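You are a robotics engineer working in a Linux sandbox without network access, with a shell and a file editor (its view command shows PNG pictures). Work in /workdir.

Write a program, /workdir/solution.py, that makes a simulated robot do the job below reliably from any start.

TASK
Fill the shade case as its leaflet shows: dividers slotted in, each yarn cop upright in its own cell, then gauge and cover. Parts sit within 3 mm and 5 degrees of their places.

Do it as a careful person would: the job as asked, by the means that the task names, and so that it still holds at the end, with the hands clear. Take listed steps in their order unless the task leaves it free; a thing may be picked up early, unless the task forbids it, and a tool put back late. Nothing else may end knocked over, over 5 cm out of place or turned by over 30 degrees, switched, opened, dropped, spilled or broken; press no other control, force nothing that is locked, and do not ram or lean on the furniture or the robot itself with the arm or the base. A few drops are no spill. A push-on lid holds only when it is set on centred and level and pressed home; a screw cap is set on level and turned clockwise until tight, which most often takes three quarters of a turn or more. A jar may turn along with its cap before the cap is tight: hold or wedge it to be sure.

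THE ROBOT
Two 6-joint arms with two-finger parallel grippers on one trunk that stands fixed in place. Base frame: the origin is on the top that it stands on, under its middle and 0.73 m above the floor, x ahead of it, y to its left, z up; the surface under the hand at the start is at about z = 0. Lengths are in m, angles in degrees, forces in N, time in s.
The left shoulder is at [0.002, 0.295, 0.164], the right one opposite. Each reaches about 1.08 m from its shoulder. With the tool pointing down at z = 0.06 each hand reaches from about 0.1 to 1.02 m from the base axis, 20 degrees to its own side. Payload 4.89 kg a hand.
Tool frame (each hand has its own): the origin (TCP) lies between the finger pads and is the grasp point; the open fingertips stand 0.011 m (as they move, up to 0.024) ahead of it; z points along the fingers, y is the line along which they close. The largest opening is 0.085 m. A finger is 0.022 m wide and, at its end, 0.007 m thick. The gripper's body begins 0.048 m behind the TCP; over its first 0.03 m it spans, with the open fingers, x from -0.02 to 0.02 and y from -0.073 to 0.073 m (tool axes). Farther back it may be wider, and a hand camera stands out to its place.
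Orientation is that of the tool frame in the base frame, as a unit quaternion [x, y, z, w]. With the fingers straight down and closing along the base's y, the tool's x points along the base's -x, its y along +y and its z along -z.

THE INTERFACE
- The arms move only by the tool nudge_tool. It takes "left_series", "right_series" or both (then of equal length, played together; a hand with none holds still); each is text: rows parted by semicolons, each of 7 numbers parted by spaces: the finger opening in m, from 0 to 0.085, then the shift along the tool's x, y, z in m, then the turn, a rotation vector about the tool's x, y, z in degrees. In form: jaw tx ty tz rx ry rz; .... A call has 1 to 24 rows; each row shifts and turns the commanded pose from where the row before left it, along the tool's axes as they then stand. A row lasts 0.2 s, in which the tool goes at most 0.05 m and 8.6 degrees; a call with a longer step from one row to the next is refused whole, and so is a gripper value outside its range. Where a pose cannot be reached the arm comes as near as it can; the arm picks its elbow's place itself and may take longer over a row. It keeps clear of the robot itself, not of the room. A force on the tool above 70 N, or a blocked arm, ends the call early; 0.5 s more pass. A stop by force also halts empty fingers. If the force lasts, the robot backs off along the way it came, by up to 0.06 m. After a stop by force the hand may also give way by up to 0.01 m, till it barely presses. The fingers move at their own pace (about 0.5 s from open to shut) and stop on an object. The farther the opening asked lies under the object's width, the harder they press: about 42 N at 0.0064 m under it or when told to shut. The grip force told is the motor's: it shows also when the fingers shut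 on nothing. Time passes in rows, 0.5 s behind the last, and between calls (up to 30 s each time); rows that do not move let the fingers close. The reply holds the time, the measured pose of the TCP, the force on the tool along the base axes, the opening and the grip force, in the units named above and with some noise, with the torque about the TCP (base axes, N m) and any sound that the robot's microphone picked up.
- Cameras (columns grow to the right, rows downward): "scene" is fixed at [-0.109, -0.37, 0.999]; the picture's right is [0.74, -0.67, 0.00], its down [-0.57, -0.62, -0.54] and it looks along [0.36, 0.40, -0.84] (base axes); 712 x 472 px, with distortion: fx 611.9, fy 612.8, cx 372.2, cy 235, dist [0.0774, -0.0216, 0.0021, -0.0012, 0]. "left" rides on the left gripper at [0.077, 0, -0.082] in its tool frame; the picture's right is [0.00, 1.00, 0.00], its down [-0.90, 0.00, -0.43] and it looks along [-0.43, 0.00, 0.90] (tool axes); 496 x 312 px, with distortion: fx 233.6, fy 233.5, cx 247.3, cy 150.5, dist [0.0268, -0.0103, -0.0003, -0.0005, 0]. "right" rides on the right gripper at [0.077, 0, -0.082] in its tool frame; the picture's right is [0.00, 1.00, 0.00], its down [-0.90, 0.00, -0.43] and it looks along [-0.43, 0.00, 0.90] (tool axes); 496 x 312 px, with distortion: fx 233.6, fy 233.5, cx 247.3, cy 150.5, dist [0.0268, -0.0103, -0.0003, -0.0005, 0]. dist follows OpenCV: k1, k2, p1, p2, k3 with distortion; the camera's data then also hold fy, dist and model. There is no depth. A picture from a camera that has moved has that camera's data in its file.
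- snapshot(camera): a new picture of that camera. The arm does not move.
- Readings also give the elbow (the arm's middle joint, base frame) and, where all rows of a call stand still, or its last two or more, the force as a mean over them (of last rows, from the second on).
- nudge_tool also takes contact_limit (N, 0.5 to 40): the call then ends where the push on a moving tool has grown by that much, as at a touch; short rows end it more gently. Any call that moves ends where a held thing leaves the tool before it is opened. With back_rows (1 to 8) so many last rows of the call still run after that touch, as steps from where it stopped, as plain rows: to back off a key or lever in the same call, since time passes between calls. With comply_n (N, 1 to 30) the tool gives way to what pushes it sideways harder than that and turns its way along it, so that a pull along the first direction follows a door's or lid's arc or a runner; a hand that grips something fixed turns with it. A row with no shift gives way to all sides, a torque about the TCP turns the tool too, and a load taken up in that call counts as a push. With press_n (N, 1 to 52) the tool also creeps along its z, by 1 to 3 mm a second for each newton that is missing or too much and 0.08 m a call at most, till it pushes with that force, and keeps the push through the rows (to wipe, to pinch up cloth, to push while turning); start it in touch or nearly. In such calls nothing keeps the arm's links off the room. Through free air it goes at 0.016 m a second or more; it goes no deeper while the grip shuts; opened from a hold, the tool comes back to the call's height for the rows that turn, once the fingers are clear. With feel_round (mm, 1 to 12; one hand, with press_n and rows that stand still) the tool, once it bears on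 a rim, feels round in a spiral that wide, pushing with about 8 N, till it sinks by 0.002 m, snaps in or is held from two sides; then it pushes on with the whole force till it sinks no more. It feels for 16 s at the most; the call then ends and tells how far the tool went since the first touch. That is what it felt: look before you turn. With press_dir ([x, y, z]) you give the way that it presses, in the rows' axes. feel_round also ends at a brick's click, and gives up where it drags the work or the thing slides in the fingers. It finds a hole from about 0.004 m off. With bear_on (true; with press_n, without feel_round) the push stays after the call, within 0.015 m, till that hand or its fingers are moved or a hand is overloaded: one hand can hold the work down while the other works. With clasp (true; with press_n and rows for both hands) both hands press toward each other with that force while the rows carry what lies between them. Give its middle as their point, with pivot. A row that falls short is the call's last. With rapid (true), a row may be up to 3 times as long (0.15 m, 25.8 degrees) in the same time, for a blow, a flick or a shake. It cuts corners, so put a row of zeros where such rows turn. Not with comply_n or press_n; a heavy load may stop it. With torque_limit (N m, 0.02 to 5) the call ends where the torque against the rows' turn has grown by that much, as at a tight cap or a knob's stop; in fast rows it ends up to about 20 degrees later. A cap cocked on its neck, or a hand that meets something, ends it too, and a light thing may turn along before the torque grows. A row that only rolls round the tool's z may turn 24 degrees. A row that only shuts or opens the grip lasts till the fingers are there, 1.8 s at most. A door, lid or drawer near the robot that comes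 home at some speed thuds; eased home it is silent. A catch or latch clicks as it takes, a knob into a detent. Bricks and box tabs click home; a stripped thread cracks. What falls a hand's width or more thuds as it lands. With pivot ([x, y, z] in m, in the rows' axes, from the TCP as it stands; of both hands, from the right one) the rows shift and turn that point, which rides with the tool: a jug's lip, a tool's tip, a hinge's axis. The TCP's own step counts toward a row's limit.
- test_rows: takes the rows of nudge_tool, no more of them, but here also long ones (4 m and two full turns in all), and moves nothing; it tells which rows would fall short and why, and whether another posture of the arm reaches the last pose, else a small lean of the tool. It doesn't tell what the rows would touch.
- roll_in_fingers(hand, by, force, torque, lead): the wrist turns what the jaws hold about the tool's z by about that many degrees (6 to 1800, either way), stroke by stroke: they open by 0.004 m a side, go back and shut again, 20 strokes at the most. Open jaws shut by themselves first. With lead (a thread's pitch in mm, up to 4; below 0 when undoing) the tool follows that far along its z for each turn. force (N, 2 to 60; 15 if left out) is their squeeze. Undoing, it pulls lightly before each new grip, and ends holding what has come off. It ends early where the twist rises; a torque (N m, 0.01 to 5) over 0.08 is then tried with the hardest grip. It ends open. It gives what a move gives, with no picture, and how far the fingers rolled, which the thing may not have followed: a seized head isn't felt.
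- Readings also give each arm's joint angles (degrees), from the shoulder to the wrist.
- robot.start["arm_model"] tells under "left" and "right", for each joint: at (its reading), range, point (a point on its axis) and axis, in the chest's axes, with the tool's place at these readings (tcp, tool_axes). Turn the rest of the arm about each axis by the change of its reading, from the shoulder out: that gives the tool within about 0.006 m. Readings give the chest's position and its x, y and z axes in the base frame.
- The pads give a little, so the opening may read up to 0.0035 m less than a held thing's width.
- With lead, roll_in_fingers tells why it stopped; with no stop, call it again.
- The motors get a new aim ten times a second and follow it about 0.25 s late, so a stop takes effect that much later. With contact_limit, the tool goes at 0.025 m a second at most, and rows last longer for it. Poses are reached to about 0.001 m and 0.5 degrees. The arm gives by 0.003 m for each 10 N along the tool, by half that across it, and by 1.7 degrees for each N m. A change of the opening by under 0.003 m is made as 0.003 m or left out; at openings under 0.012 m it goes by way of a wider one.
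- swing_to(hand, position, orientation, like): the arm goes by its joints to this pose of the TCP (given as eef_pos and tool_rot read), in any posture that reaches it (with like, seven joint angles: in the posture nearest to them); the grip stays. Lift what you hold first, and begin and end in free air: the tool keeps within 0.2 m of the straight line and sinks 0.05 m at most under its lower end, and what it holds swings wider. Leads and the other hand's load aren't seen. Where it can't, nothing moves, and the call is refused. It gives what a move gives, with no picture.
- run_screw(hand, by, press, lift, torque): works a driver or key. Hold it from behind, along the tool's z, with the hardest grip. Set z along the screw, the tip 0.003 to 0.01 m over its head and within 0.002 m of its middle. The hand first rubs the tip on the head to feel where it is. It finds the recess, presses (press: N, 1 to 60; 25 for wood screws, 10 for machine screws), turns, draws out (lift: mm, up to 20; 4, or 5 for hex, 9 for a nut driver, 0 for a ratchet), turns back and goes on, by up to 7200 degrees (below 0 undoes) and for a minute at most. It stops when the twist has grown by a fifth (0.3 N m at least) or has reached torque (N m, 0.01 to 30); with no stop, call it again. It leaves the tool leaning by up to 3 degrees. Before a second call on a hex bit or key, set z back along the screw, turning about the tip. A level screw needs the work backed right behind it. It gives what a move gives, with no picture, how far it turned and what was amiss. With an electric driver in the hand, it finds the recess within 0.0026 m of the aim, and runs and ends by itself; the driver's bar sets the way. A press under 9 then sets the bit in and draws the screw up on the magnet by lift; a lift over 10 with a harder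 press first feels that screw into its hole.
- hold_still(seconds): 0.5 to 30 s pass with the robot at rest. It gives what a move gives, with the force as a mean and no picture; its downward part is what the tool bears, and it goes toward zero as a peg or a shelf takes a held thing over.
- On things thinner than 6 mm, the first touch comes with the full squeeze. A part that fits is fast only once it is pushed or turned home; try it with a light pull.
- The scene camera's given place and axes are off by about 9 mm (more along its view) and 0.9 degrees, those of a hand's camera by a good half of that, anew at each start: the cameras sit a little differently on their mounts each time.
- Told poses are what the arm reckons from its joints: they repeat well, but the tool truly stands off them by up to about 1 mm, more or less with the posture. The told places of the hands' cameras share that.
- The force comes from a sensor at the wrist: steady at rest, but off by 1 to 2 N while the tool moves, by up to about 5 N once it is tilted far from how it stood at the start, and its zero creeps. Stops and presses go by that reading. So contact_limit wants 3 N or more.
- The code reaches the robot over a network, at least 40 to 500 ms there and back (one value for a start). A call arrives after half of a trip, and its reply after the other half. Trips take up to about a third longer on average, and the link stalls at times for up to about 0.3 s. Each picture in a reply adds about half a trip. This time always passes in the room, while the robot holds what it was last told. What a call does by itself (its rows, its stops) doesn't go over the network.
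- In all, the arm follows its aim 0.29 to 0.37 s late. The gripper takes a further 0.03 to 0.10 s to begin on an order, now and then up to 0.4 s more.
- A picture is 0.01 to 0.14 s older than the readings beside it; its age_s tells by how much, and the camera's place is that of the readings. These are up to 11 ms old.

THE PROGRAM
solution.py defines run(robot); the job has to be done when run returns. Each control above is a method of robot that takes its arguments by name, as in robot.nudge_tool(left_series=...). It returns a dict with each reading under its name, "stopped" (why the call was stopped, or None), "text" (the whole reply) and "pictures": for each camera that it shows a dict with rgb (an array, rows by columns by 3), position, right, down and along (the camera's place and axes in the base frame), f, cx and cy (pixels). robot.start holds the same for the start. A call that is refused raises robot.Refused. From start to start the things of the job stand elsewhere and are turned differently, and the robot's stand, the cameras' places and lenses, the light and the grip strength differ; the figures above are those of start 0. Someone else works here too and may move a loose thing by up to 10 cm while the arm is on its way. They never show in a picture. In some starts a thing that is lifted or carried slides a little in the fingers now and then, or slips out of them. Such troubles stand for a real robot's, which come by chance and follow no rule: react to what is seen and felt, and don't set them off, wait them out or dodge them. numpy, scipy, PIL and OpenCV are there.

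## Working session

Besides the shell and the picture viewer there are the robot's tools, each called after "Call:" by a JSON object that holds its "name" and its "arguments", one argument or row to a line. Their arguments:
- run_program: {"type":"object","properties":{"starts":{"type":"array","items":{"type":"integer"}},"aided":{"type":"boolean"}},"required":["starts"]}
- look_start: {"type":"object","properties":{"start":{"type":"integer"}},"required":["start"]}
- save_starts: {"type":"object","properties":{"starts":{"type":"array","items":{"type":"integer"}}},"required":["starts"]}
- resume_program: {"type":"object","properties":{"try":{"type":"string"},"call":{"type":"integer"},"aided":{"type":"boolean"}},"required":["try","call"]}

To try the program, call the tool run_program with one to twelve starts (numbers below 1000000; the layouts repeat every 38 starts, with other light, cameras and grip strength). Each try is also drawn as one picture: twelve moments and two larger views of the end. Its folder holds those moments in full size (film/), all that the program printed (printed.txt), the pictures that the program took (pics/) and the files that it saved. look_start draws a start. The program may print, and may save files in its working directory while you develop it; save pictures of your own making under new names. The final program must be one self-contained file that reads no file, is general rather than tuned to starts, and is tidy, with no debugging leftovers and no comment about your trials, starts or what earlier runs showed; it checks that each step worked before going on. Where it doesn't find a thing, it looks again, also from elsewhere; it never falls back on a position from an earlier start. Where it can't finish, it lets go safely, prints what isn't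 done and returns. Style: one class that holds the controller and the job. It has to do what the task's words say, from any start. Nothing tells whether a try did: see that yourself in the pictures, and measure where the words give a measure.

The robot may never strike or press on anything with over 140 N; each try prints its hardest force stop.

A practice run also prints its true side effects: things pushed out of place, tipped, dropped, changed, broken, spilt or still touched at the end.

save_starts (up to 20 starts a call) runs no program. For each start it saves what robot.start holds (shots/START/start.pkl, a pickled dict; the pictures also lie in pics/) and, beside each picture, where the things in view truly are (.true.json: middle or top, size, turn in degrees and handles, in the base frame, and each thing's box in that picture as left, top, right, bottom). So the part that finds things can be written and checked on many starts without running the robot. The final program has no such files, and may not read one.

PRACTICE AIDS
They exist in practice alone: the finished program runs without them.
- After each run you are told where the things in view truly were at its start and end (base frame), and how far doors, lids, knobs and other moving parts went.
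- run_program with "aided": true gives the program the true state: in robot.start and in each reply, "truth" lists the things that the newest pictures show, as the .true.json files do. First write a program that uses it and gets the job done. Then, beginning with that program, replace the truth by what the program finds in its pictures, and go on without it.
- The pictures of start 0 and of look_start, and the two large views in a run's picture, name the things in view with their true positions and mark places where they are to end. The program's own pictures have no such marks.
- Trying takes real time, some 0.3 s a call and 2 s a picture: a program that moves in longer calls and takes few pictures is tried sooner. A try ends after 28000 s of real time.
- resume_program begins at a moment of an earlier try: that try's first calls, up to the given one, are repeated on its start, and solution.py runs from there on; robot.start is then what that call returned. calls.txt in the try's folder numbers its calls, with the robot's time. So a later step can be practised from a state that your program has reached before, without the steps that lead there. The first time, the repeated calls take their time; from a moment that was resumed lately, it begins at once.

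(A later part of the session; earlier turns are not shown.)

```bash
cd /workdir; cat src/50_motion.py src/60_plan.py
```

```text
class Unfinished(Exception):
    """The job cannot be carried on."""


class ShadeCaseJob:
    """Drives the two arms, keeps track of the parts on the bench and fills the case."""

    def __init__(self, robot):
        self.robot = robot
        self.state = robot.start
        self.random = np.random.default_rng(0)
        self.aim = {hand: self.measured(hand) for hand in HANDS}
        self.jaw = {hand: OPEN for hand in HANDS}
        self.held = {hand: None for hand in HANDS}
        self.rest = {hand: None for hand in HANDS}
        self.mount = {hand: np.eye(4) for hand in HANDS}
        self.case = None
        self.parts = parts_in_order()
        self.racks = []

    # ------------------------------------------------------------ moving

    def measured(self, hand):
        return frame(self.state[hand + "_eef_pos"], Rotation.from_quat(self.state[hand + "_tool_rot"]).as_matrix())

    def joints(self, hand):
        return np.radians(np.delete(self.state[hand + "_joint angles"], 2))

    def opening(self, hand):
        return self.state[hand + "_width"]

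    def send(self, hand, poses, still=0, **options):
        """Plays poses as rows, then stands still for some rows; tells whether all of them ran."""
        poses = np.concatenate([poses, np.repeat(poses[-1:], still, 0)])
        for rows in np.array_split(poses, -(-len(poses) // 24)):
            steps = np.hstack(difference(np.concatenate([self.aim[hand][None], rows[:-1]]), rows))
            text = "; ".join(" ".join(f"{value:.6f}" for value in (self.jaw[hand], *step)) for step in steps)
            try:
                self.state = self.robot.nudge_tool(**{hand + "_series": text}, **options)
            except self.robot.Refused:
                return False
            ended = self.state["stopped"] or not close(rows[-1], self.measured(hand), 0.008, 4)
            self.aim[hand], self.rest[hand] = self.measured(hand) if ended else rows[-1], None
            if ended:
                return False
        return True

    def straight(self, hand, goal, step=0.025, **options):
        shift, rotation = difference(self.aim[hand], goal)
        count = int(max(np.linalg.norm(shift) / step, np.linalg.norm(rotation) / 6)) + 1
        return self.send(hand, between(self.aim[hand], goal, np.arange(1, count + 1) / count), **options)

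    def position(self, hand, goal):
        """Takes the tool, in free air, to a pose as exactly as it goes."""
        for _ in range(3):
            if not self.straight(hand, goal, still=1):
                return False
            shift, rotation = difference(goal, self.measured(hand))
            if np.abs(shift).max() < 0.0005 and np.abs(rotation).max() < 0.3:
                break
            self.aim[hand] = self.measured(hand)
        return True

    def set_jaw(self, hand, opening):
        self.jaw[hand] = opening
        self.send(hand, self.aim[hand][None], still=1)

    def travel(self, hand, goal):
        """Takes the arm to these joint angles by a way that is clear of everything; tells whether it got there."""
        corners = None if np.isnan(goal).any() else self.route(hand, goal)
        if corners is None:
            return False
        legs = []
        for way in map(joint_line, corners, corners[1:]):
            poses = arm_shape(hand, way)[0]
            shift, rotation = difference(poses[:-1], poses[1:])
            rows = np.r_[0, np.cumsum(np.maximum(np.linalg.norm(shift, axis=1) / 0.045, np.linalg.norm(rotation, axis=1) / 8))]
            marks = np.interp(np.linspace(0, rows[-1] + 2, int(rows[-1]) + 4)[1:], [0, 1.5, rows[-1] + 1.0, rows[-1] + 2],
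                              [0, min(0.5, rows[-1] / 3), max(rows[-1] - 0.2, rows[-1] / 2), rows[-1]])
            legs.append(np.stack([np.interp(marks, rows, angles) for angles in way.T], 1))
        self.aim[hand] = self.measured(hand)
        return self.send(hand, arm_shape(hand, np.concatenate(legs))[0], still=2)

    def route(self, hand, goal):
        """The corners, as joint angles, of a way from here to the goal that keeps clear of everything, or None."""
        ends, load = np.stack([self.joints(hand), goal]), self.held[hand]
        spheres = hand_spheres(max(self.opening(hand), self.jaw[hand]))
        spheres = np.r_[spheres, carried(load.grip, hull(load.kind))] if load else spheres
        solids, other = self.solids(load), self.body(other_hand(hand))

        def margins(joints):
            moving, room = self.clearance(hand, joints, spheres, solids)
            return np.stack([room, gap_between(moving, other) - 0.012, (moving[..., 2] - moving[..., 3]).min(-1) - CLEAR + 0.01], 1)

        def free(joints):
            gone = np.linalg.norm(arm_shape(hand, joints)[0][:, :3, 3] - end_poses[:, None, :3, 3], axis=-1)
            needed = np.minimum((at_ends[:, None] + gone[..., None] * [0.1, 0.1, 0.5]).min(0), 0.015) - 0.004
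            return (margins(joints) > needed).all(1)

        def reaches(a, b):
            return free(joint_line(a, b)[::5]).all() and free(joint_line(a, b)).all()

        def grow(tree, towards):
            branch = min(tree, key=lambda branch: np.linalg.norm((branch[-1] - towards) * JOINT_WEIGHTS))
            line = joint_line(branch[-1], towards)
            blocked = next((k for k in range(0, len(line), 6) if not free(line[k:k + 6]).all()), None)
            if blocked != 0:
                tree.append(branch + [towards if blocked is None else line[blocked - 2]])
            return blocked is None

        end_poses, at_ends = arm_shape(hand, ends)[0], margins(ends)
        raised = [joints_for(hand, frame(height * Z) @ end_poses) for height in (0.03, 0.07, 0.15)]
        for detour in [[]] + [[pair[side]] for pair in raised[:2] for side in (0, 1)] + [list(pair) for pair in raised]:
            corners = [ends[0], *detour, ends[1]]
            if np.isfinite(corners).all() and all(map(reaches, corners, corners[1:])):
                return corners
        trees = [[ends[0]]], [[ends[1]]]
        for count in range(400):
            near, far = trees[count % 2], trees[1 - count % 2]
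            swing, size = self.random.normal(0, 0.35, 6), len(near)
            swing[3:] += [swing[1] + swing[2], 0, 0]
            middle = ends[0] + (ends[1] - ends[0]) * self.random.uniform(0, 1, 6)
            grow(near, np.clip(middle + swing + (RESTS[0] - middle) * self.random.uniform(0, 0.5) * [0, 1, 1, 1, 1, 0], JOINT_LOW, JOINT_HIGH))
            if len(near) > size and grow(far, near[-1][-1]):
                rest, corners = trees[0][-1] + trees[1][-1][-2::-1], [ends[0]]
                while len(rest) > 1:
                    rest = rest[next(k for k in range(len(rest) - 1, 0, -1) if k == 1 or reaches(rest[0], rest[k])):]
                    corners.append(rest[0])
                return corners
        return None

    def body(self, hand, joints=None):
        """The spheres that fill an arm and its hand, as they stand or at other joint angles."""
        tool, links = arm_shape(hand, self.joints(hand) if joints is None else joints)
        return np.concatenate([links, carried(tool, hand_spheres(self.opening(hand)))])

    def clearance(self, hand, joints, spheres, solids):
        """For rows of joint angles: the spheres that move, and how far they stay from the solids, the post and the arm itself."""
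        tool, links = arm_shape(hand, joints)
        moving = np.concatenate([links[:, 8:], carried(tool, spheres)], 1)
        own = gap_between(moving[:, 20:], links[:, :16]) - 0.027
        room = distance_to(solids, moving[..., :3]) - moving[..., 3]
        room[:, 21:23] -= WRIST_MARGIN
        return moving, np.min([own, gap_between(moving, POST) - 0.003, room.min(1)], 0)

    def solids(self, ignore=None):
        """Everything on and round the bench that the arms have to keep clear of."""
        if self.case is None:
            return [solid(frame((0.5, 0, 0)), (2, 2, 0.24)), solid(frame((0.5, -1.02, 0)), (2, 1, 2)),
                    solid(frame((1.2, 0, 0)), (1, 2, 2)), solid(frame((0.68, 0, 0)), (0.3, 0.7, 0.6))]
        loose = [part for part in self.parts if part.pose is not None and part is not ignore]
        return fixtures(self.case) + self.racks + [shape for part in loose for shape in shapes(part.kind, part.pose, 0.006 * part.done)]

    def rests(self, hand):
        """The places where an arm can wait, as indices into RESTS; the one where it is comes first."""
        free = self.clearance(hand, RESTS, hand_spheres(OPEN), self.solids())[1] > 0.015
        return sorted(np.flatnonzero(free), key=lambda index: index != self.rest[hand])

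    def park(self, hand, rest=None):
        """Takes an arm out of the way; tells whether it got there."""
        for index in self.rests(hand) if rest is None else [rest]:
            if self.rest[hand] == index or self.travel(hand, RESTS[index]):
                self.rest[hand] = index
                return True
        return False

    def go(self, hand, pose, rest):
        """Travels to a tool pose, with the other arm waiting at that rest."""
        other = other_hand(hand)
        return ((self.park(other, rest) or (not self.held[hand] and self.park(hand) and self.park(other, rest)))
                and self.travel(hand, joints_for(hand, pose)))

    # ------------------------------------------------------------ looking

    def snap(self, hand):
        """A picture from a hand's camera, with all that is needed to measure in it."""
        picture = self.robot.snapshot(camera=hand)["pictures"][hand]
        axes = Rotation.from_matrix(np.transpose([picture[name] for name in ("right", "down", "along")])).as_matrix()
        tool = self.measured(hand)
        view = Record(rgb=np.asarray(picture["rgb"]), told=frame(tool[:3, 3] + tool[:3, :3] @ CAMERA_AT, axes), tool=tool,
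                      focal=np.array([picture["f"], picture.get("fy", picture["f"])]),
                      centre=np.array([picture["cx"], picture["cy"]]), dist=np.array(picture.get("dist", [0.0] * 5)),
                      robot=np.concatenate([POST] + [self.body(side) for side in HANDS]))
        view.pose = view.told @ self.mount[hand]
        prepare(view, self.case, self.solids()[2:] if self.case is not None else ())
        return view

    def look(self, hand, target, offset, pan=0):
        """A picture with target pan degrees from its middle, from as near to target + offset as can be, or None."""
        self.park(other_hand(hand))
        self.jaw[hand] = OPEN
        distance, wanted = np.linalg.norm(offset), -unit(np.asarray(offset, float))
        sights = unit(wanted + np.r_[np.zeros((1, 3)), self.random.normal(0, 0.22, (40, 3))])
        sights, rolls = np.repeat(sights, 18, 0), np.tile(np.arange(0, 360, 20), len(sights))
        flat = unit(np.cross(sights, turn(Z, rolls) @ X))
        axes = np.stack([np.cross(flat, sights), flat, sights], -1) @ turn(X, pan) @ turn(Y, 30)
        joints = joints_for(hand, frame(target - distance * sights - axes @ CAMERA_AT, axes))
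        cost = 4 * np.arccos(np.clip(sights @ wanted, -1, 1)) + 0.5 * np.arccos(np.clip(-axes[:, 2, 2], -1, 1)) \
            + 0.3 * np.abs(joints - self.joints(hand)).max(1)
        order = np.array([index for index in np.argsort(cost) if np.isfinite(cost[index])][:300], int)
        if not len(order):
            return None
        moving, room = self.clearance(hand, joints[order], hand_spheres(OPEN), self.solids())
        lines = target - np.linspace(0.1, 0.8, 8)[:, None] * distance * sights[order][:, None]
        lines = np.concatenate([lines, np.full(lines.shape[:2] + (1,), 0.02)], -1)
        other = self.body(other_hand(hand))
        good = np.min([gap_between(lines, arm_shape(hand, joints[order])[1][:, :28]), gap_between(lines, other), room - 0.012,
                       gap_between(moving, other) - 0.025, (moving[..., 2] - moving[..., 3]).min(1) - CLEAR], 0) > 0
        for index in order[good][:3]:
            if self.travel(hand, joints[index]):
                return self.snap(hand)
        return None

    def looks(self, hand, sights):
        """The pictures that can be had of these sights, each given as for look."""
        return [view for view in (self.look(hand, *sight) for sight in sights) if view]

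    # ------------------------------------------------------------ planning

    def judge(self, hand, ways, opening, part, held_as=None):
        """What it costs to run the tool along each of the ways (inf if it cannot), and where the other arm waits then."""
        shape, ways = ways.shape[:-3], ways.reshape((-1,) + ways.shape[-3:])
        joints = joints_for(hand, ways)
        costs, rests = np.full(len(ways), np.inf), np.zeros(len(ways), int)
        with np.errstate(invalid="ignore"):
            usable = np.flatnonzero(np.abs(np.diff(joints, axis=1)).max((1, 2)) < 0.9)
        solids, spheres, other = self.solids(part), hand_spheres(opening), other_hand(hand)
        room, swept = np.ones(len(usable)), np.zeros((len(usable), 0, 4))
        for step in np.argsort(ways[:, :, 2, 3].mean(0)):
            moving, margin = self.clearance(hand, joints[usable, step], spheres, solids)
            if held_as is not None and step > 3:
                load = apply(ways[usable, step] @ held_as.reshape(-1, 4, 4)[usable], hull(part.kind)[:, :3])
                margin = np.minimum(margin, distance_to(solids[2:], load).min(1) + 0.006)
            kept = margin > 0.0015
            usable, room = usable[kept], np.minimum(room, margin)[kept]
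            swept = np.concatenate([swept[kept], moving[kept][:, ::2]], 1)
        for rank, rest in enumerate(self.rests(other)):
            apart = gap_between(swept, self.body(other, RESTS[rest])) - 0.015
            cost = 250 * np.maximum(0.009 - np.minimum(room, apart), 0) + 0.3 * (rank > 0) \
                + 0.1 * np.abs(joints[usable, 0] - self.joints(hand)).max(1) + 3 * np.maximum(joints[usable, 0, 0] - 1.4, 0)
            better = (apart > 0) & (cost < costs[usable])
            costs[usable[better]], rests[usable[better]] = cost[better], rest
            usable, room, swept = (values[apart < 0.009] for values in (usable, room, swept))
        return costs.reshape(shape), rests.reshape(shape)

    def takes(self, hand, part, poses, held_as):
        """What it costs to take a part that is at each of the poses with each of the grips, and the other arm's rest."""
        tools = poses @ inverse(held_as)
        costs, rests = np.full(tools.shape[:-2], np.inf), np.zeros(tools.shape[:-2], int)
        steep = (-tools[..., 2, 2] > 0.45) & (np.abs(tools[..., 2, 1]) < 0.55)
        poses, held_as = (np.broadcast_to(values, tools.shape)[steep] for values in (poses, held_as))
        costs[steep], rests[steep] = self.judge(hand, way_in(part.kind, poses, tools[steep]), TAKE[part.kind], part, held_as)
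        return costs + 3 * np.abs(tools[..., 2, 1]), rests

    def puts(self, hand, part, poses, held_as):
        """What it costs to set a part down at each of the poses with each of the grips, and the other arm's rest."""
        tools = poses @ inverse(held_as)
        return self.judge(hand, way_out(part.kind, np.broadcast_to(poses, tools.shape), tools), RELEASE[part.kind], part)

    def destinations(self, part, home):
        """Lists of poses that a part may be taken to, the best list first, with the costs of the single poses."""
        if part.kind == "cop":
            if home:
                yield "home", self.case @ part.home @ alike("cop"), np.zeros(len(alike("cop")))
            yield from self.bench_places(part)
        elif part.kind == "cover" and not home:
            yield self.cover_places(part)
        else:
            poses = self.case @ part.home @ np.array([np.eye(4), HALF_TURN])
            yield "home", poses, 2.0 * (poses[:, :3, 0] @ part.last[:3, 0] < 0)

    def bench_places(self, part):
        """Free places on the bench to stand a cop on, then to lay it on such that it can be taken on from there."""
        spots = apply(self.case, grid(np.arange(-0.14, 0.18, 0.02), np.arange(-0.39, 0.4, 0.02), [0.022]))
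        free = distance_to(self.solids(part)[2:], spots)
        reach, moved = (np.linalg.norm(spots[:, :2] - point[:2], axis=1) for point in (ARM_BASE, part.last[:, 3]))
        costs = 2.5 + moved + 2 * (moved < 0.1) - 20 * np.minimum(free, 0.1) + self.random.uniform(0, 0.2, len(spots))
        chosen = []
        for index in np.argsort(costs):
            if free[index] > 0.045 and 0.3 < reach[index] < 0.85 and all(np.linalg.norm(spots[index] - spots[k]) > 0.07 for k in chosen):
                chosen.append(index)
        if not chosen:
            return
        places = np.array([(*spots[index, :2], yaw, 0) for index in chosen[:8] for yaw in range(0, 360, 30)])
        costs = np.repeat(costs[chosen[:8]], 12)
        yield "stand", resting("cop", self.case, places), costs + 3
        poses = resting("cop", self.case, places + (0, 0, 0, 90))[:, None] @ alike("cop")[[6, 18]]
        held_as = grips("cop")[0]
        onward = held_as[(-held_as[:, 2, 2] > 0.5) & (-held_as[:, 2, 2] < 0.8)][:, None, None]
        further = np.min([self.takes(hand, part, poses, onward)[0].min((0, 2)) for hand in HANDS], 0)
        yield "lay", poses.reshape(-1, 4, 4), np.repeat(costs + np.minimum(further, 6) + 4, 2)

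    def cover_places(self, part):
        """Places on the mat, beside the case, where the cover stands well clear of everything."""
        places = grid(np.arange(-0.06, 0.3, 0.015), np.arange(0.24, 0.385, 0.015), np.arange(0, 360, 15))
        poses = self.case @ frame(np.c_[places[:, :2], np.full(len(places), MAT + SIZE["cover"][2] / 2)], turn(Z, places[:, 2]))
        loose = [other.pose[:3, 3] for other in self.parts if other.pose is not None and other is not part]
        room = np.minimum(distance_to(self.solids(part)[2:], apply(poses, hull("cover")[::4, :3])).min(1) + 0.02,
                          distance_to(shapes("cover", np.eye(4)), apply(inverse(poses), np.array(loose))).min(1))
        shift, rotation = (np.linalg.norm(values, axis=1) for values in difference(part.last, poses))
        costs = np.where(room > 0.035, 60 * np.maximum(0.06 - room, 0) + 5 * shift + rotation / 90, np.inf)
        return "stand", poses[np.argsort(costs)[:30]], np.sort(costs)[:30]

    def plan(self, part, home=True):
        """Ways to take a part such that it can be set down at its place or else somewhere handier, the best first."""
        held_as, dislike = grips(part.kind)
        dislike = dislike + self.random.uniform(0, 0.5 * sum(part.failures.values()), len(dislike))
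        takes, plans = {}, []
        for name, targets, target_costs in self.destinations(part, home):
            for hand in HANDS:
                handicap = 0.7 * (hand == "left") + 1.5 * part.failures[hand]
                if hand not in takes:
                    takes[hand] = self.takes(hand, part, part.pose @ alike(part.kind), held_as[:, None])
                costs, rests = takes[hand]
                least = costs.min(1) + dislike + handicap
                for grip in np.argsort(least):
                    if least[grip] + target_costs.min() >= min([plan.cost + 1 for plan in plans] + [99]):
                        break
                    put = (target_costs + self.puts(hand, part, targets, held_as[grip])[0]).min()
                    plans += [Record(cost=costs[grip, way] + dislike[grip] + handicap + put, hand=hand, to=name, grip=held_as[grip],
                                     turned=alike(part.kind)[way], rest=rests[grip, way]) for way in np.argsort(costs[grip])[:2]]
            if min([plan.cost for plan in plans] + [99]) < 5:
                break
        return sorted((plan for plan in plans if np.isfinite(plan.cost)), key=lambda plan: plan.cost)[:8]

    def ranked(self, hand, part, name, poses, costs):
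        """The best of the poses to set the held part down at, as plans."""
        more, rests = self.puts(hand, part, poses, part.grip)
        costs = costs + more
        return [Record(cost=costs[k], to=name, target=poses[k], rest=rests[k]) for k in np.argsort(costs)[:5] if np.isfinite(costs[k])]

    def plan_put(self, hand, part, home):
        """Places to set the held part down at, the best first."""
        plans = []
        for destination in self.destinations(part, home):
            plans += self.ranked(hand, part, *destination)
            if any(plan.cost < 4 for plan in plans):
                break
        return sorted(plans, key=lambda plan: plan.cost)
```

```bash
cd /workdir; cat src/70_track.py; cat dev/tail.py
```

```text
    # ------------------------------------------------------------ keeping track of the parts

    def calibrate(self):
        """Finds the case and, on it, how each camera truly sits on its hand."""
        for attempt in range(6):
            view = self.look("right", np.array([0.35, 0.0, 0.03]) + self.random.normal(0, 0.04, 3) * [1, 1, 0] * (attempt > 0),
                             (-0.05, -0.05, 0.45))
            self.case = find_case(view) if view else None
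            if self.case is not None:
                break
        else:
            raise Unfinished("the case was not found")
        for hand in HANDS[::-1]:
            fits = []
            for attempt in range(3):
                offsets = CASE_VIEWS @ turn(Z, 50 * attempt) * [1, 1 if hand == "right" else -1, 1]
                views = self.looks(hand, [(self.case[:3, 3] + 0.03 * Z, *sight) for sight in zip(offsets, CASE_PANS)])
                fits += [fit_case_and_mount(views, self.case @ level_shift(self.random.normal(0, [0.003, 0.003, 0, 0.01])),
                                            nudged(self.random.normal(0, [0.003] * 3 + [0.005] * 3)))
                         for _ in range(30 * (len(views) > 3))]
                share, case, mount = max(fits, key=lambda fit: fit[0], default=(0, None, None))
                if share > 0.68:
                    break
            if share < 0.55:
                raise Unfinished(f"the {hand} camera could not be calibrated")
            self.case, self.mount[hand] = case, mount

    def survey(self):
        """Looks over the whole bench and finds all the parts."""
        views = []
        for hand in HANDS:
            views += self.looks(hand, [(self.case[:3, 3] + (x, y, 0.03), offset) for x, y, offset in BENCH_VIEWS[hand]])
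        self.identify(views, np.repeat(self.case[:2, 3], 2) + BENCH)
        self.find_missing()

    def find_missing(self):
        """Looks, from more and more places, for the parts whose places are not known."""
        for attempt in range(8):
            missing = [part for part in self.parts if part.pose is None]
            if not missing:
                return
            if missing[0].last is not None and attempt < 5:
                spots, reach = [missing[0].last[:3, 3] * [1, 1, 0]] * 3, 0.14 + 0.04 * attempt
            else:
                spots = grid(*np.linspace(BENCH[::2], BENCH[1::2], 7)[1::2].T, [0]) + self.case[:3, 3]
                reach = 0.2
            views = []
            for number, spot in enumerate(spots):
                spot = spot + self.random.normal(0, 0.015 * min(attempt, 3), 3) * [1, 1, 0] + 0.03 * Z
                offset = turn(Z, 120 * number + 70 * attempt) @ (0.11, 0, 0.25 + 0.02 * min(attempt, 3))
                nearer = HANDS[int(spot[1] > 0.15) ^ (attempt % 3 == 2)]
                view = self.look(nearer, spot, offset) or self.look(other_hand(nearer), spot, offset)
                views += [view] if view else []
            if views:
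                area = np.stack([np.min(spots, 0)[:2] - reach, np.max(spots, 0)[:2] + reach], 1).ravel()
                self.identify(views, area, attempt > 0)
        missing = [part.name for part in self.parts if part.pose is None]
        if missing:
            raise Unfinished("not found: " + ", ".join(missing))

    def identify(self, views, area, thorough=False):
        """Searches an area in the pictures for the parts whose places are not known."""
        def missing(kind):
            return [part for part in self.parts if part.kind == kind and part.pose is None]

        def accept(part, fit):
            if fit.tried > 25 and distance_to(self.solids()[5:], fit.pose[:3, 3]) > (0.012 if part.kind == "cop" else 0.002):
                flipped = part.kind != "cop" and fit.pose[:3, 0] @ (Y if part.last is None else part.last[:3, 0]) < 0
                pose = fit.pose @ HALF_TURN if flipped else fit.pose
                part.pose = part.last = settled(part.kind, self.case, pose) if part.kind == "cop" else pose

        for part in missing("cover"):
            fit = fit_part(views, part, find_cover(views, area, self.solids()[2:]), LEVEL, self.solids()[2:])
            if fit.share > 0.55:
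                accept(part, fit)
        if missing("long") + missing("short"):
            for kind, pose in find_dividers(views, area, self.solids()[2:] + [solid(self.case, (0.19, 0.22, 0.09))]):
                fit = fit_part(views, Record(kind=kind), pose, LEVEL, self.solids()[2:])
                if fit.share > 0.6 and missing(kind):
                    accept(missing(kind)[0], fit)
        for kind, anyhow in [("cop", False), ("gauge", False)] + [("cop", True)] * thorough:
            found = [candidate for part in missing(kind) for candidate in self.candidates(views, part, area, anyhow)]
            for mark, part, fit in sorted(found, key=lambda candidate: -candidate[0]):
                if part.pose is None and mark > LEAST[kind][2] and fit.share > LEAST[kind][1]:
                    accept(part, fit)

    def candidates(self, views, part, area, anyhow):
        """Where a cop or the gauge may be, at rest on the bench or else anyhow, as (mark, part, fit)."""
        solids = self.solids()[2:]
        spread = [0.004] * 3 + [0.1] * 3 if anyhow else [0.004, 0.004, 0.001] + [0.03] * 3 if part.kind == "cop" else LEVEL
        for height in (0.03, 0.06, 0.09) if anyhow else (0.032,):
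            for spot in colour_spots(views, part, height, area, solids, 2 if anyhow else 5):
                near = [shape for shape in solids[3:] if distance_to([shape], spot) < 0.035]
                options = list(poses_anyhow(views, part, spot, near) if anyhow else poses_at_rest(views, part, self.case, spot, near))
                for score, pose in options:
                    if score > max(LEAST[part.kind][0], max(option[0] for option in options) - 0.12):
                        fit = fit_part(views, part, pose, spread, solids)
                        if self.fits_shade(views, part, fit.pose):
                            yield score * fit.share, part, fit

    @staticmethod
    def fits_shade(views, part, pose):
        """Tells white, grey and black apart, which differ in lightness alone."""
        low, high = {"white": (0.1, 9), "grey": (-0.6, 0.1), "black": (-9, -0.6)}.get(part.colour, (None, None))
        return low is None or low < lightness(views, pose) < high

    def confirm(self, views, part):
        """Measures a part anew where it is thought to be; tells whether it is there."""
        solids = self.solids(part)[2:]
        propped = 0.05 < abs(part.pose[2, 2]) < 0.99
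        spread = [0.004, 0.004, 0.003, 0.1, 0.1, 0.1] if propped else [0.004, 0.004, 0.0003, 0.002, 0.002, 0.06]
        fit = fit_part(views, part, part.pose, spread, solids, rounds=((8, 4), (0, 3), (0, 2)))
        if part.kind == "cop" and part.pose[2, 2] < 0.99 and fit.share < 0.8:
            reverse = fit_part(views, part, fit.pose @ frame(axes=turn(X, 180)), spread, solids, rounds=((8, 4), (0, 3), (0, 2)))
            fit = reverse if reverse.share > fit.share + 0.2 else fit
        there = fit.tried > 15 and fit.share > 0.45
        if there and part.kind == "cop":
            there = scores(views, part, fit.pose[None], solids)[0][0] > 0.2
        if there:
            part.pose = part.last = fit.pose
        return there

    def check_around(self, view, centre):
        """Forgets the places of the loose cops near a point that the picture shows to be gone."""
        for part in self.parts:
            if part.kind == "cop" and part.pose is not None and not part.done and np.linalg.norm(part.pose[:3, 3] - centre) < 0.2:
                score, worth = scores([view], part, part.pose[None], self.solids(part)[2:])
                if worth[0] > 0.7 and score[0] < 0.08:
                    part.pose = None

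    def case_in(self, views, solids=()):
        """The case's pose as these pictures show it, which takes out the arm's small errors in that posture."""
        solids = self.solids()[len(FIXTURES):] + list(solids)
        values, met, _ = fit_edges(views, lambda view, pose: case_edges(view, pose, solids),
                                   lambda values, view: (self.case @ level_shift(values), view.pose),
                                   [0.001, 0.001, 0.0002, 0.004], ((0, 3), (0, 2), (0, 1.5)))
        return self.case @ level_shift(values) if met > 30 else self.case

    def verify(self, part):
        """Looks at a divider, the gauge or the cover at its place, and marks it as done if it is all the way down."""
        across = part.pose[:3, 1] * np.sign(part.pose[:3, 1] @ (-1, -1, 0))
        spread = [0.003] * 3 + [0.02] * 3 if part.kind == "cover" else [0.001, 0.0005, 0.004, 0.002, 0.03, 0.003]
        views = []
        for side in (1, -1):
            offset = side * 0.12 * across + (0.26 if part.kind == "cover" else 0.19) * Z
            view = self.look("right", part.pose[:3, 3], offset) or self.look("left", part.pose[:3, 3], offset)
            views += [view] if view else []
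            if views:
                home = self.case_in(views) @ part.home
                fit = fit_part(views, part, part.pose, spread, self.solids(part)[2:], home[:3, :3])
                there = fit.tried > 15 and fit.share > 0.45
                if there and fit.pose[2, 3] - home[2, 3] < 0.002 and fit.pose[2, 2] > np.cos(np.radians(2)):
                    part.done = True
                    return
        part.pose = fit.pose if views and there else None

    def measure_cops(self):
        """How far each cop stands from the middle of its cell, or None where its tip is not seen there."""
        views = self.looks("right", [(self.case[:3, 3] + 0.06 * Z, offset) for offset in CASE_VIEWS])
        if len(views) < 3:
            raise Unfinished("the case could not be looked over")
        self.case, offsets = self.case_in(views), {}
        for part in self.parts:
            if part.kind == "cop":
                home = self.case @ part.home
                fit = fit_part(views, part, home, [0.003, 0.003, 0.0002, 0.001, 0.001, 0.01], self.solids(part)[2:],
                               rounds=((3, 3), (0, 2), (0, 1.5)))
                seen = fit.tried > 15 and fit.share > 0.5
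                part.pose, offsets[part.name] = (fit.pose, (fit.pose - home)[:3, 3]) if seen else (home, None)
        return offsets


# ======================= dev only
import pickle, time, functools, os, traceback
np.set_printoptions(suppress=True, precision=1, linewidth=220)
_LOG = open('log.txt', 'w')
def log(*a): print(*a, file=_LOG, flush=True)
_fit_part = fit_part
LASTFIT = [None]
def fit_part(*a, **k):
    LASTFIT[0] = _fit_part(*a, **k); return LASTFIT[0]
def _lean(g): return np.degrees(np.arctan2(g[0, 2], -g[2, 2]))
class Spy:
    def __init__(s, robot): s.r = robot; s.Refused = robot.Refused; s.start = robot.start; s.n = 0; s.truth = []; s.clock = 0
    def __getattr__(s, name):
        def call(**k):
            s.n += 1
            try: r = getattr(s.r, name)(**k)
            except s.r.Refused as e: log('   REFUSED', str(e)[:200]); raise
            s.clock = r.get('clock', s.clock)
            if name == 'snapshot': s.truth = r.get('truth', [])
            t = r['text']
            if r['stopped'] and 'changed by as much' not in r['stopped']: log('   STOP', s.n, r['stopped'][:200])
            for line in t.split('\n'):
                if 'sound' in line.lower() or 'thud' in line.lower() or 'click' in line.lower(): log('   SOUND', s.n, line[:150])
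            return r
        return call
class Dev(ShadeCaseJob):
    nview = 0; verbose = False
    def T(s): return f'[{s.robot.n} {s.robot.clock:.0f}s]'
    def err(s, part, pose):
        key = {'cop': f'{part.colour} yarn', 'long': 'long div', 'short': 'short div', 'gauge': 'gauge', 'cover': 'cover'}[part.kind]
        c = [t for t in s.robot.truth if key in t['name']]
        if not c or pose is None: return ''
        t = min(c, key=lambda t: np.linalg.norm(pose[:3, 3] - t['centre']))
        return f"err{(pose[:3, 3] - t['centre']) * 1e3} tilt{t['tilt']}/{np.degrees(np.arccos(np.clip(pose[2, 2], -1, 1))):.0f}"
    def F(s): f = LASTFIT[0]; return f'sh{f.share:.2f}/{f.tried}'
    def snap(s, hand):
        v = super().snap(hand); s.nview += 1; v.n = s.nview
        d = {k: getattr(v, k) for k in ('rgb', 'told', 'tool', 'focal', 'centre', 'dist', 'robot', 'pose', 'n')}
        d.update(hand=hand, case=s.case, truth=s.robot.truth, parts=[vars(p).copy() for p in s.parts], racks=[vars(r) for r in s.racks], held=s.held[hand] and s.held[hand].name)
        pickle.dump(d, open(f'v{s.nview:03d}.pkl', 'wb')); return v
    def calibrate(s):
        super().calibrate(); log(s.T(), 'case', s.case[:3, 3] * 1e3, f'{np.degrees(s.case[1, 0]):.2f}', [np.r_[s.mount[h][:3, 3] * 1e3] for h in HANDS])
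    def identify(s, views, area, *a):
        m = [p for p in s.parts if p.pose is None]; t = time.process_time(); super().identify(views, area, *a)
        log(s.T(), f'identify v{views[0].n}-{views[-1].n} cpu{time.process_time() - t:.0f}', 'missing:', [p.name for p in m if p.pose is None],
            *([f'{p.name} {p.pose[:3, 3] * 1e3} z{p.pose[2, 2]:.2f}' for p in m if p.pose is not None] if len(m) < 6 else []))
    def plan(s, part, home=True):
        t = time.process_time(); p = super().plan(part, home)
        log(s.T(), 'PLAN', part.name, part.pose[:3, 3] * 1e3, [f'{q.hand} {q.to} lean{_lean(q.grip):.0f} cost{q.cost:.1f}' for q in p[:1]], f'cpu{time.process_time() - t:.1f}'); return p
    def send(s, hand, poses, still=0, **o):
        r = super().send(hand, poses, still, **o)
        if not r:
            import sys; f = sys._getframe(1); names = []
            while f and len(names) < 4:
                if f.f_code.co_name not in names: names.append(f.f_code.co_name)
                f = f.f_back
            if names[1] not in ('set_down', 'level'):
                log('   SHORT', '<'.join(names), (s.state['stopped'] or '')[:60], 'left', (poses[-1] - s.measured(hand))[:3, 3] * 1e3, 'q', np.degrees(s.joints(hand)).round(), 'F', s.state[hand + '_wrist_force'])
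        return r
    def travel(s, hand, goal):
        r = super().travel(hand, goal)
        if not r: log('   travel failed', hand, s.T())
        return r
    def confirm(s, views, part):
        p = part.pose; r = super().confirm(views, part)
        log(f'   confirm v{views[-1].n}', part.name, bool(r), s.F(), 'moved', (LASTFIT[0].pose - p)[:3, 3] * 1e3, s.err(part, LASTFIT[0].pose)); return r
    def check_around(s, view, centre):
        b = [p for p in s.parts if p.pose is not None]; super().check_around(view, centre)
        for p in b:
            if p.pose is None: log('   GONE', p.name)
    def pick(s, part, plan):
        r = super().pick(part, plan); log('   pick', r, r and f'w{s.opening(r) * 1e3:.1f} lean{_lean(part.grip):.0f}'); return r
    def measure_grip(s, view, part):
        g = part.grip; r = super().measure_grip(view, part); n = inverse(view.tool) @ LASTFIT[0].pose
        n = part.grip; log(f'   grip v{view.n}', bool(r), s.F(), (n - g)[:3, 3] * 1e3, f'{_lean(n) - _lean(g):.1f}', s.err(part, view.tool @ part.grip)); return r
    def set_down(s, hand, way):
        r = super().set_down(hand, way); log('   down', bool(r), (s.measured(hand) - way[2])[:3, 3] * 1e3); return r
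    def slot_in(s, hand, part, target):
        n = s.robot.n; s.verbose = (part, target); r = super().slot_in(hand, part, target); s.verbose = False
        log('   slot', r, 'calls', s.robot.n - n, (s.measured(hand) @ part.grip - target)[:3, 3] * 1e3); return r
    def wrench(s, hand):
        w = super().wrench(hand)
        if s.verbose:
            import sys; L = sys._getframe(1).f_locals
            if 'place' in L and 'unloaded' in L and 'step' in L:
                f, t = (w - L['unloaded']).reshape(2, 3); m = L['mouth']; t = t + np.cross((s.measured(hand) - m)[:3, 3], f)
                sh, ro = difference(m, s.measured(hand) @ s.verbose[0].grip @ frame(-SIZE[s.verbose[0].kind][2] / 2 * Z) @ (np.eye(4) if s.verbose[0].grip[0, 0] > 0 else HALF_TURN))
                log('      .', L['place'] * 1e3, 'is', np.linalg.pinv(L['to_pose']) @ np.r_[sh, np.radians(ro)] * 1e3, 'load', np.r_[f @ m[:3, :3], t @ m[:3, :3]] @ L['to_pose'])
        return w
    def verify(s, part):
        super().verify(part); p = LASTFIT[0].pose
        log(f'   verify v{s.nview}', part.name, bool(part.done), s.F(), (p - s.case @ part.home)[:3, 3] * 1e3, s.err(part, p))
    def measure_cops(s):
        c = s.case; o = super().measure_cops()
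        log(s.T(), f'MEASURE v{s.nview} case', (s.case - c)[:2, 3] * 1e3, *[f'{k[:3]} ' + ('None' if v is None else f'{v[0] * 1e3:.1f},{v[1] * 1e3:.1f}') for k, v in o.items()]); return o
    def pinch(s, part, goal, yaw):
        r = super().pinch(part, goal, yaw); log('   pinch', part.name, yaw, bool(r)); return r
    def level(s, hand, part):
        g = part.grip; super().level(hand, part); log('   LEVEL', (part.grip - g)[:3, 3] * 1e3)
    def holding(s, hand):
        p = s.held[hand]; r = super().holding(hand)
        if p and not r: log(s.T(), 'LOST', p.name, f'w{s.opening(hand) * 1e3:.1f} at', p.last[:3, 3] * 1e3)
        return r
SAVED = None
def run(robot):
    j = Dev(Spy(robot))
    if SAVED:
        import base64; d = pickle.loads(base64.b64decode(SAVED)); j.case, j.mount, j.racks = d['case'], d['mount'], [Record(**r) for r in d['racks']]
        for p, q in zip(j.parts, d['parts']): p.__dict__.update({k: v for k, v in q.items() if k != 'home'})
        j.calibrate = j.survey = lambda: None
        for h in HANDS: j.jaw[h] = min(j.opening(h), OPEN)
        if d['skip']:
            t = j.true_up; j.true_up = lambda: setattr(j, 'true_up', t)
    try: j.run()
    except Exception: log(traceback.format_exc()); print(traceback.format_exc()[-300:])
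    if j.robot.truth and j.case is not None:
        T = {}
        for t, off in (((-0.2, -0.13, 0.05), (0, 0, 0.17)), ((-0.2, 0.13, 0.05), (0, 0, 0.17)), ((0, 0, 0.05), (0, 0, 0.3))):
            j.look('right', j.case[:3, 3] + t, off) or j.look('left', j.case[:3, 3] + t, off)
            T.update({(t['name'], tuple(np.round(t['centre'], 2)) if 'div' in t['name'] else 0): t for t in j.robot.truth})
        j.park('right'); j.park('left')
        c = [t for t in T.values() if t['name'] == 'shade case']
        if c:
            C = frame(np.array(c[0]['centre']) * [1, 1, 0], turn(Z, c[0]['yaw'] + 90)) @ frame(0.008 * X); out = []
            for p in j.parts:
                key = {'cop': f'{p.colour} yarn', 'long': 'long div', 'short': 'short div', 'gauge': 'gauge', 'cover': 'cover'}[p.kind]
                h = (C @ p.home)[:3, 3]; m = [t for t in T.values() if key in t['name']]
                t = min(m, key=lambda t: np.linalg.norm(h - t['centre'])) if m else None
                if t is None: out.append(p.name + ' unseen')
                elif p.kind in ('gauge', 'cover') or np.linalg.norm(h - t['centre']) > 0.0022 or t['tilt'] > 2:
                    out.append(f"{p.name} {(t['centre'] - h) * 1e3} tilt{t['tilt']} yaw{t['yaw']}")
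            log('AUDIT case', c[0]['centre'], c[0]['yaw'], (j.case - C)[:3, 3] * 1e3, f'{np.degrees(j.case[1, 0]):.2f}', *out)
    log(j.T(), 'END', [p.name for p in j.parts if not p.done])
```

```bash
cd /workdir; cat src/80_job.py
```

```text
    # ------------------------------------------------------------ picking and placing

    def holding(self, hand):
        """Tells whether the hand still has its part; if not, the part's place is no longer known."""
        part = self.held[hand]
        if part and abs(self.opening(hand) - WIDTH[part.kind] + 0.001) > (0.002 if WIDTH[part.kind] < 0.01 else 0.0038):
            part.last = frame((self.measured(hand) @ part.grip)[:3, 3], part.last[:3, :3])
            self.held[hand] = None
        return self.held[hand] is not None

    def pick(self, part, plans):
        """Takes a part by the first of the plans that can be reached and lifts it clear; returns the hand that has it."""
        def way():
            return way_in(part.kind, part.pose @ plan.turned, part.pose @ plan.turned @ inverse(plan.grip))

        for plan in plans:
            self.jaw[plan.hand] = TAKE[part.kind]
            if self.go(plan.hand, way()[0], plan.rest):
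                break
            part.failures[plan.hand] += 0.25
        else:
            return None
        hand, expected = plan.hand, part.pose
        view = self.snap(hand)
        if not self.confirm([view], part):
            part.pose = None
        self.check_around(view, expected[:3, 3])
        if any(other.pose is None for other in self.parts) or not close(expected, part.pose, 0.005, 12):
            return None
        hover, _, _, grasp, _, clear = way()
        if not (self.position(hand, hover) and self.straight(hand, grasp, contact_limit=5)):
            self.straight(hand, hover)
            part.pose = None
            part.failures[hand] += 0.5
            return None
        self.set_jaw(hand, max(WIDTH[part.kind] - 0.0075, 0))
        slip = inverse(self.measured(hand)) @ part.pose @ plan.turned
        part.grip = frame(slip[:3, 3] * [1, 0, 1], turn(Y, np.degrees(np.arctan2(-slip[0, 2], -slip[2, 2])
                                                                      - np.arctan2(-plan.grip[0, 2], -plan.grip[2, 2])))
                          @ plan.grip[:3, :3])
        if part.racked and part.kind not in ("cop", "cover"):
            self.racks.append(solid(part.pose @ frame((0, 0, 0.003 - SIZE[part.kind][2] / 2)), (SIZE[part.kind][0], 0.024, 0.018)))
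        part.pose, part.racked, part.done, self.held[hand] = None, False, False, part
        if self.holding(hand) and self.straight(hand, frame(0.012 * Z) @ grasp, 0.004):
            self.straight(hand, clear, 0.015)
        if not self.holding(hand):
            self.set_jaw(hand, TAKE[part.kind])
            self.straight(hand, clear)
        return hand if self.holding(hand) else None

    def measure_grip(self, view, part):
        """Measures how a part sits in the fingers; tells whether that is about as it was thought to."""
        def measure(x=0, z=0, angle=0):
            slid = view.tool @ frame((x, 0, z + 0.012), turn(Y, angle)) @ frame(-0.012 * Z) @ part.grip
            return fit_part([view], part, slid, spread, axes=view.tool[:3, :3], rounds=((6, 4), (0, 3), (0, 2)))

        def merit(fit):
            return (fit.tried > 15) * fit.share - np.linalg.norm(difference(expected, fit.pose), axis=1) @ (25, 0.012)

        spread = {"cop": [0.002, 0.0005, 0.001, 0.003, 0.03, 0.003],
                  "cover": [0.001, 0.001, 0.001, 0.01, 0.02, 0.02]}.get(part.kind, [0.002, 0.0005, 0.0003, 0.002, 0.002, 0.005])
        expected, fit = view.tool @ part.grip, measure()
        if part.kind == "cop" and fit.share < 0.8:
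            fit = max((measure(*slide) for slide in grid([0, -0.007, 0.007], [0, 0.006, 0.012], [0, -20, 20])), key=merit)
        if fit.tried > 15 and fit.share > 0.45:
            part.grip = inverse(view.tool) @ fit.pose
        return close(expected, view.tool @ part.grip, 0.004, 4)

    def carry(self, hand, part, plans):
        """Takes the held part over the first of the planned places that can be reached, and returns that plan."""
        for plan in plans:
            if self.holding(hand) and self.go(hand, way_out(part.kind, plan.target, plan.target @ inverse(part.grip))[0], plan.rest):
                return plan if self.holding(hand) else None
        return None

    def put(self, hand, part, home):
        """Sets the held part down: at its place if that can be done with this grip, or else somewhere handier."""
        misses = 0
        for attempt in range(10):
            plan = self.carry(hand, part, self.plan_put(hand, part, home and misses < 2 and attempt < 5))
            view = self.snap(hand) if plan else None
            if not self.holding(hand):
                return
            if not (plan and self.measure_grip(view, part)):
                continue
            target = plan.target
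            if plan.to == "home":
                seen = self.case_in([view], shapes(part.kind, view.tool @ part.grip))
                target = between(self.case, seen, [0.5])[0] @ inverse(self.case) @ target
            way = way_out(part.kind, target, target @ inverse(part.grip))
            down = self.slot_in(hand, part, target) if part.kind in PLATES else self.set_down(hand, way)
            if self.holding(hand) and (down or plan.to != "home"):
                self.release(hand, part, way)
                if plan.to == "home" and part.kind == "cop":
                    part.done = True
                elif plan.to == "home":
                    self.verify(part)
                return
            misses += 1
            self.straight(hand, frame((way[0] - self.aim[hand])[2, 3] * Z) @ self.aim[hand], 0.006)
            if part.kind in PLATES and self.holding(hand):
                self.level(hand, part)
            if not self.holding(hand):
                return
        raise Unfinished(f"the {part.name} could not be set down")

    def set_down(self, hand, way):
        """Lowers a part until it touches; tells whether that was at the expected height."""
        if self.position(hand, way[0]):
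            self.straight(hand, frame(-0.005 * Z) @ way[2], contact_limit=4)
        return self.measured(hand)[2, 3] - way[2][2, 3] < 0.006

    def release(self, hand, part, way):
        """Lets go of a part that has been set down and draws the hand back."""
        part.pose = part.last = self.measured(hand) @ part.grip
        if part.kind == "cop":
            part.pose = part.last = settled("cop", self.case, part.pose)
        self.held[hand] = None
        self.set_jaw(hand, RELEASE[part.kind])
        shift = frame((self.aim[hand] - way[2])[:3, 3])
        for pose, step in zip(way[3:], (0.007, 0.015, 0.025)):
            self.straight(hand, shift @ pose, step)

    def level(self, hand, part):
        """Presses the lower edge of a divider or the gauge on the case's front wall, which squares it in the fingers."""
        place = frame((GAUGE_SLOT - 0.004, 0.068 * (part.kind == "gauge"), RIM + SIZE[part.kind][2] / 2), turn(Z, 90))
        plan = self.carry(hand, part, self.ranked(hand, part, "wall", self.case @ place @ np.array([np.eye(4), HALF_TURN]), 0))
        if plan:
            tool = plan.target @ inverse(part.grip)
            self.straight(hand, frame(-0.008 * Z) @ tool, contact_limit=14)
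            part.grip = inverse(frame((self.measured(hand) - tool)[2, 3] * Z) @ tool) @ plan.target
            self.straight(hand, way_out(part.kind, plan.target, tool)[0], 0.015)

    def wrench(self, hand):
        return np.r_[self.state.get(hand + "_mean force", self.state[hand + "_wrist_force"]), self.state[hand + "_wrist_torque"]]

    def slot_in(self, hand, part, target):
        """Feels a divider or the gauge into its grooves, first the end under the camera; tells whether it went home.

        The place of its lower edge is told by five lengths from the grooves' mouth: along it, the two ends sideways
        and the two ends' heights. The loads on it are told in the same way.
        """
        length, _, height = SIZE[part.kind]
        depth = RIM - target[2, 3] + height / 2
        lower_edge = frame(-height / 2 * Z) @ (np.eye(4) if part.grip[0, 0] > 0 else HALF_TURN)
        mouth = frame(depth * Z) @ target @ lower_edge
        to_pose = np.array([[1, 0, 0, 0, 0], [0, 0.5, 0.5, 0, 0], [0, 0, 0, 0.5, 0.5], [0, 0, 0, 0, 0],
                            [0, 0, 0, -1 / length, 1 / length], [0, 1 / length, -1 / length, 0, 0]])

        def tool(place):
            return mouth @ nudged(to_pose @ place) @ inverse(part.grip @ lower_edge)

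        def move(place, step=0.002):
            self.straight(hand, tool(place), step / 2, still=2)
            force, torque = (self.wrench(hand) - unloaded).reshape(2, 3)
            torque = torque + np.cross((self.measured(hand) - mouth)[:3, 3], force)
            return np.r_[force @ mouth[:3, :3], torque @ mouth[:3, :3]] @ to_pose

        def give_way(load):
            place[:3] += np.array([0.00015, 0.0003, 0.0003]) * (load[:3] - np.clip(load[:3], [-1.2, -0.6, -0.6], [1.2, 0.6, 0.6]))

        def lower(end):
            swings, load = [0.0015, -0.0015, 0.0025, -0.0025, 0.0035, -0.0035, 0.005, -0.005], np.zeros(5)
            while load[3:].sum() > 2.2 or place[3 + end] > -0.0039:
                if load[3:].sum() <= 2.2:
                    place[3 + end:] -= 0.0013 if place[3 + end] < 0.002 else place[3 + end]
                elif swings and self.holding(hand):
                    place[1 + end] = swings.pop(0)
                    load = move(place, 0.001)
                else:
                    return False
                give_way(load)
                load = move(place)
            return True

        def push_on():
            while place[0] < 0.008 and move(place)[0] > -2.5:
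                place[0] += 0.0011

        def find_groove():
            for swing in (0.0025, 0.004, 0.006):
                push_on()
                plus, minus = (move(np.r_[place[0], side, place[2:]], 0.001)[1:3].sum() for side in (swing, -swing))
                if minus - plus > 6:
                    place[1] = swing * np.clip((minus + plus) / (minus - plus), -1, 1)
                    return True
            return False

        place = np.array([-0.006, 0, 0, 0.003, 0.015])
        if not (self.straight(hand, frame(0.01 * Z) @ tool(place), 0.015)
                and self.straight(hand, tool(place), contact_limit=4) and self.position(hand, tool(place))):
            return False
        self.send(hand, self.aim[hand][None], still=2)
        unloaded = self.wrench(hand)
        if not lower(0):
            return False
        place[0] += 0.003
        if part.kind != "gauge" and not find_groove():
            return False
        push_on()
        place[0] -= 0.0008
        if not lower(1):
            return False
        wiggles, load = 0, np.zeros(5)
        while self.holding(hand) and wiggles < 8:
            reached = mouth[2, 3] - (self.measured(hand) @ part.grip @ lower_edge)[2, 3]
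            push = load[3:].sum()
            if push > 5 and reached > depth - 0.003:
                return True
            if push > 5:
                wiggles += 1
                circle = (0.0008 + 0.0002 * wiggles) * (turn(Z, np.arange(0, 720, 60)) @ X)
                self.send(hand, np.array([tool(place + (x, y, y * (-1) ** (wiggles // 3), 0, 0)) for x, y, _ in circle]))
            elif place[3:].mean() < -depth - 0.008:
                return False
            else:
                place[3:] = place[3:].mean() - 0.003
            give_way(load)
            load = move(place)
        return False

    # ------------------------------------------------------------ the job

    def make_room(self, part):
        """Moves aside the nearest cop, or the cover, that may be in the way of taking a part; tells whether there was one."""
        others = [other for other in self.parts if other.kind not in PLATES and not other.done and other is not part]
        gaps = [distance_to(shapes(other.kind, other.pose), apply(part.pose, hull(part.kind)[:, :3])).min() for other in others]
        for index in np.argsort(gaps + self.random.uniform(0, 0.01, len(gaps))):
            plans = self.plan(others[index], False) if gaps[index] < 0.08 else []
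            if plans:
                hand = self.pick(others[index], plans)
                if hand:
                    self.put(hand, others[index], False)
                return True
        return False

    def install(self, part):
        """Brings a part to its place, by as many picks as it takes."""
        for _ in range(14):
            self.find_missing()
            if part.done:
                return
            plans = self.plan(part)
            if not plans and not self.make_room(part):
                raise Unfinished(f"the {part.name} cannot be reached")
            hand = self.pick(part, plans)
            if hand:
                self.put(hand, part, True)
        raise Unfinished(f"the {part.name} would not stay in its place")

    def pinch(self, part, goal, yaw):
        """Closes the fingers on a cop in its cell, which slides it to the goal that way; tells whether a cop was felt."""
        poses, held_as = goal @ frame(axes=turn(Z, yaw + np.array([0, 180]))), grips("cop")[0][0]
        for hand in HANDS:
            costs, rests = self.judge(hand, way_in("cop", poses, poses @ inverse(held_as)), TAKE["cop"], part)
            for index in np.argsort(costs):
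                hover, _, _, grasp, _, _ = way_in("cop", poses[index], poses[index] @ inverse(held_as))
                self.jaw[hand] = TAKE["cop"]
                if np.isfinite(costs[index]) and self.go(hand, hover, rests[index]):
                    felt = False
                    if self.straight(hand, grasp, contact_limit=5) and self.position(hand, grasp):
                        self.set_jaw(hand, WIDTH["cop"] - 0.006)
                        felt = self.opening(hand) > WIDTH["cop"] - 0.003
                        self.set_jaw(hand, TAKE["cop"])
                    self.straight(hand, hover, 0.015)
                    return felt
        return False

    def true_up(self):
        """Measures the cops in the case and slides those that are off to the middles of their cells, until none is."""
        felt = set()
        for attempt in range(5):
            offsets = self.measure_cops()
            cops = [part for part in self.parts if part.kind == "cop" and (
                part.name not in felt if offsets[part.name] is None else np.linalg.norm(offsets[part.name]) > 0.0018)]
            if not cops:
                return
            for yaw in (45, 135):
                for part in cops:
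                    offset = offsets[part.name]
                    if part.done and (offset is None or abs(offset @ turn(Z, yaw) @ Y) > 0.0008):
                        beyond = -0.5 * offset if offset is not None and part.name in felt else np.zeros(3)
                        part.done = self.pinch(part, frame(beyond) @ self.case @ part.home, yaw)
            felt |= {part.name for part in cops if part.done}
            for part in cops:
                if not part.done:
                    part.pose = None
            for part in cops:
                self.install(part)
        print("Some cops may stand a little off the middles of their cells.")

    def let_go(self):
        """Lowers whatever is still held onto what is under it, and takes both hands away."""
        for hand in HANDS:
            if self.held[hand]:
                above, kind = self.aim[hand], self.held[hand].kind
                self.straight(hand, frame(-0.3 * Z) @ above, contact_limit=4)
                self.held[hand] = None
                self.set_jaw(hand, RELEASE[kind])
                self.straight(hand, above, 0.01)
            self.park(hand)

    def run(self):
        try:
            self.calibrate()
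            self.survey()
            for part in self.parts:
                if part.kind in ("gauge", "cover"):
                    self.true_up()
                self.install(part)
        except (Unfinished, self.robot.Refused) as reason:
            print(f"Stopped: {reason}.")
        self.let_go()
        undone = [part.name for part in self.parts if not part.done]
        print("Not done: " + ", ".join(undone) + "." if undone else "The case is filled and covered.")


def run(robot):
    ShadeCaseJob(robot).run()
```

```bash
cd /workdir; cat dev/dg.py; grep -h AUDIT runs/022_*/log.txt | cut -c1-420; for r in runs/022_*; do echo $r $(tail -1 $r/log.txt | cut -c1-100) $(grep -c SHORT $r/log.txt) $(grep -c LOST $r/log.txt); done
```

```text
import sys,glob,re
# digest: only what was unusual
pat=sys.argv[1]; upto=sys.argv[2] if len(sys.argv)>2 else None
for d in sorted(glob.glob(f'/workdir/runs/{pat}'),key=lambda f:int(f.split('start')[1])):
    print('==',d.split('/')[-1]); name=''; last=''; rep=0; pin=0
    for l in open(d+'/log.txt'):
        l=l.rstrip()
        if l.startswith('      .'): continue
        m=re.search(r'^(\[\d+).*PLAN (.*?) \[',l)
        if m:
            name=m.group(2); call=m.group(1)
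            if upto and upto in name: break
            continue
        if 'pinch' in l and 'True' in l: pin+=1; continue
        if 'MEASURE' in l:
            v=[(k,x) for k,x in re.findall(r'(\w\w\w) (None|-?\d\.\d,-?\d\.\d)',l)]
            l=l.split('case')[0]+f'pinches{pin} '+' '.join(f'{k}{x}' for k,x in v if x=='None' or sum(float(a)**2 for a in x.split(','))>3.24); pin=0
        elif re.search(r'identify v12-',l) and 'missing: []' in l: continue
        elif re.search(r'case \[',l): continue
        elif re.search(r'(confirm|down|verify|grip).*True',l):
            m=re.search(r'sh(\d\.\d\d)',l)
            if not (m and float(m.group(1))<0.55): continue
        elif re.search(r'slot True calls (\d\d) ',l) and int(re.search(r'calls (\d+)',l).group(1))<50: continue
        elif re.search(r'pick (right|left)',l): continue
        l=re.sub(r'\s+',' ',l).replace('[ ','[')
        if l.startswith(' '): l=f'{call} {name[:14]}:'+l.replace(name,'')
        key=re.sub(r'[-\d. ]+','',l)
        if key==last: rep+=1; continue
        if rep: print(f'   (x{rep})')
        rep=0; last=key; print(l[:170])
runs/022_start1 [535 1219s] END ['red cop', 'pink cop', 'orange cop', 'yellow cop', 'green cop', 'teal cop', 'blue c 14 0
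runs/022_start10 [683 1526s] END [] 0 0
runs/022_start11 [749 1353s] END [] 1 1
runs/022_start13 [885 1844s] END [] 8 1
runs/022_start15 [173 441s] END ['back long divider', 'front long divider', 'left short divider', 'middle short divid 1 1
runs/022_start16 [709 1428s] END [] 1 0
runs/022_start17 [918 1701s] END [] 8 1
runs/022_start28 [831 1629s] END [] 7 0
runs/022_start3 [972 2178s] END [] 10 1
runs/022_start33 [781 1659s] END [] 7 0
runs/022_start7 [727 1325s] END [] 0 0
runs/022_start8 [686 1256s] END [] 1 0
```

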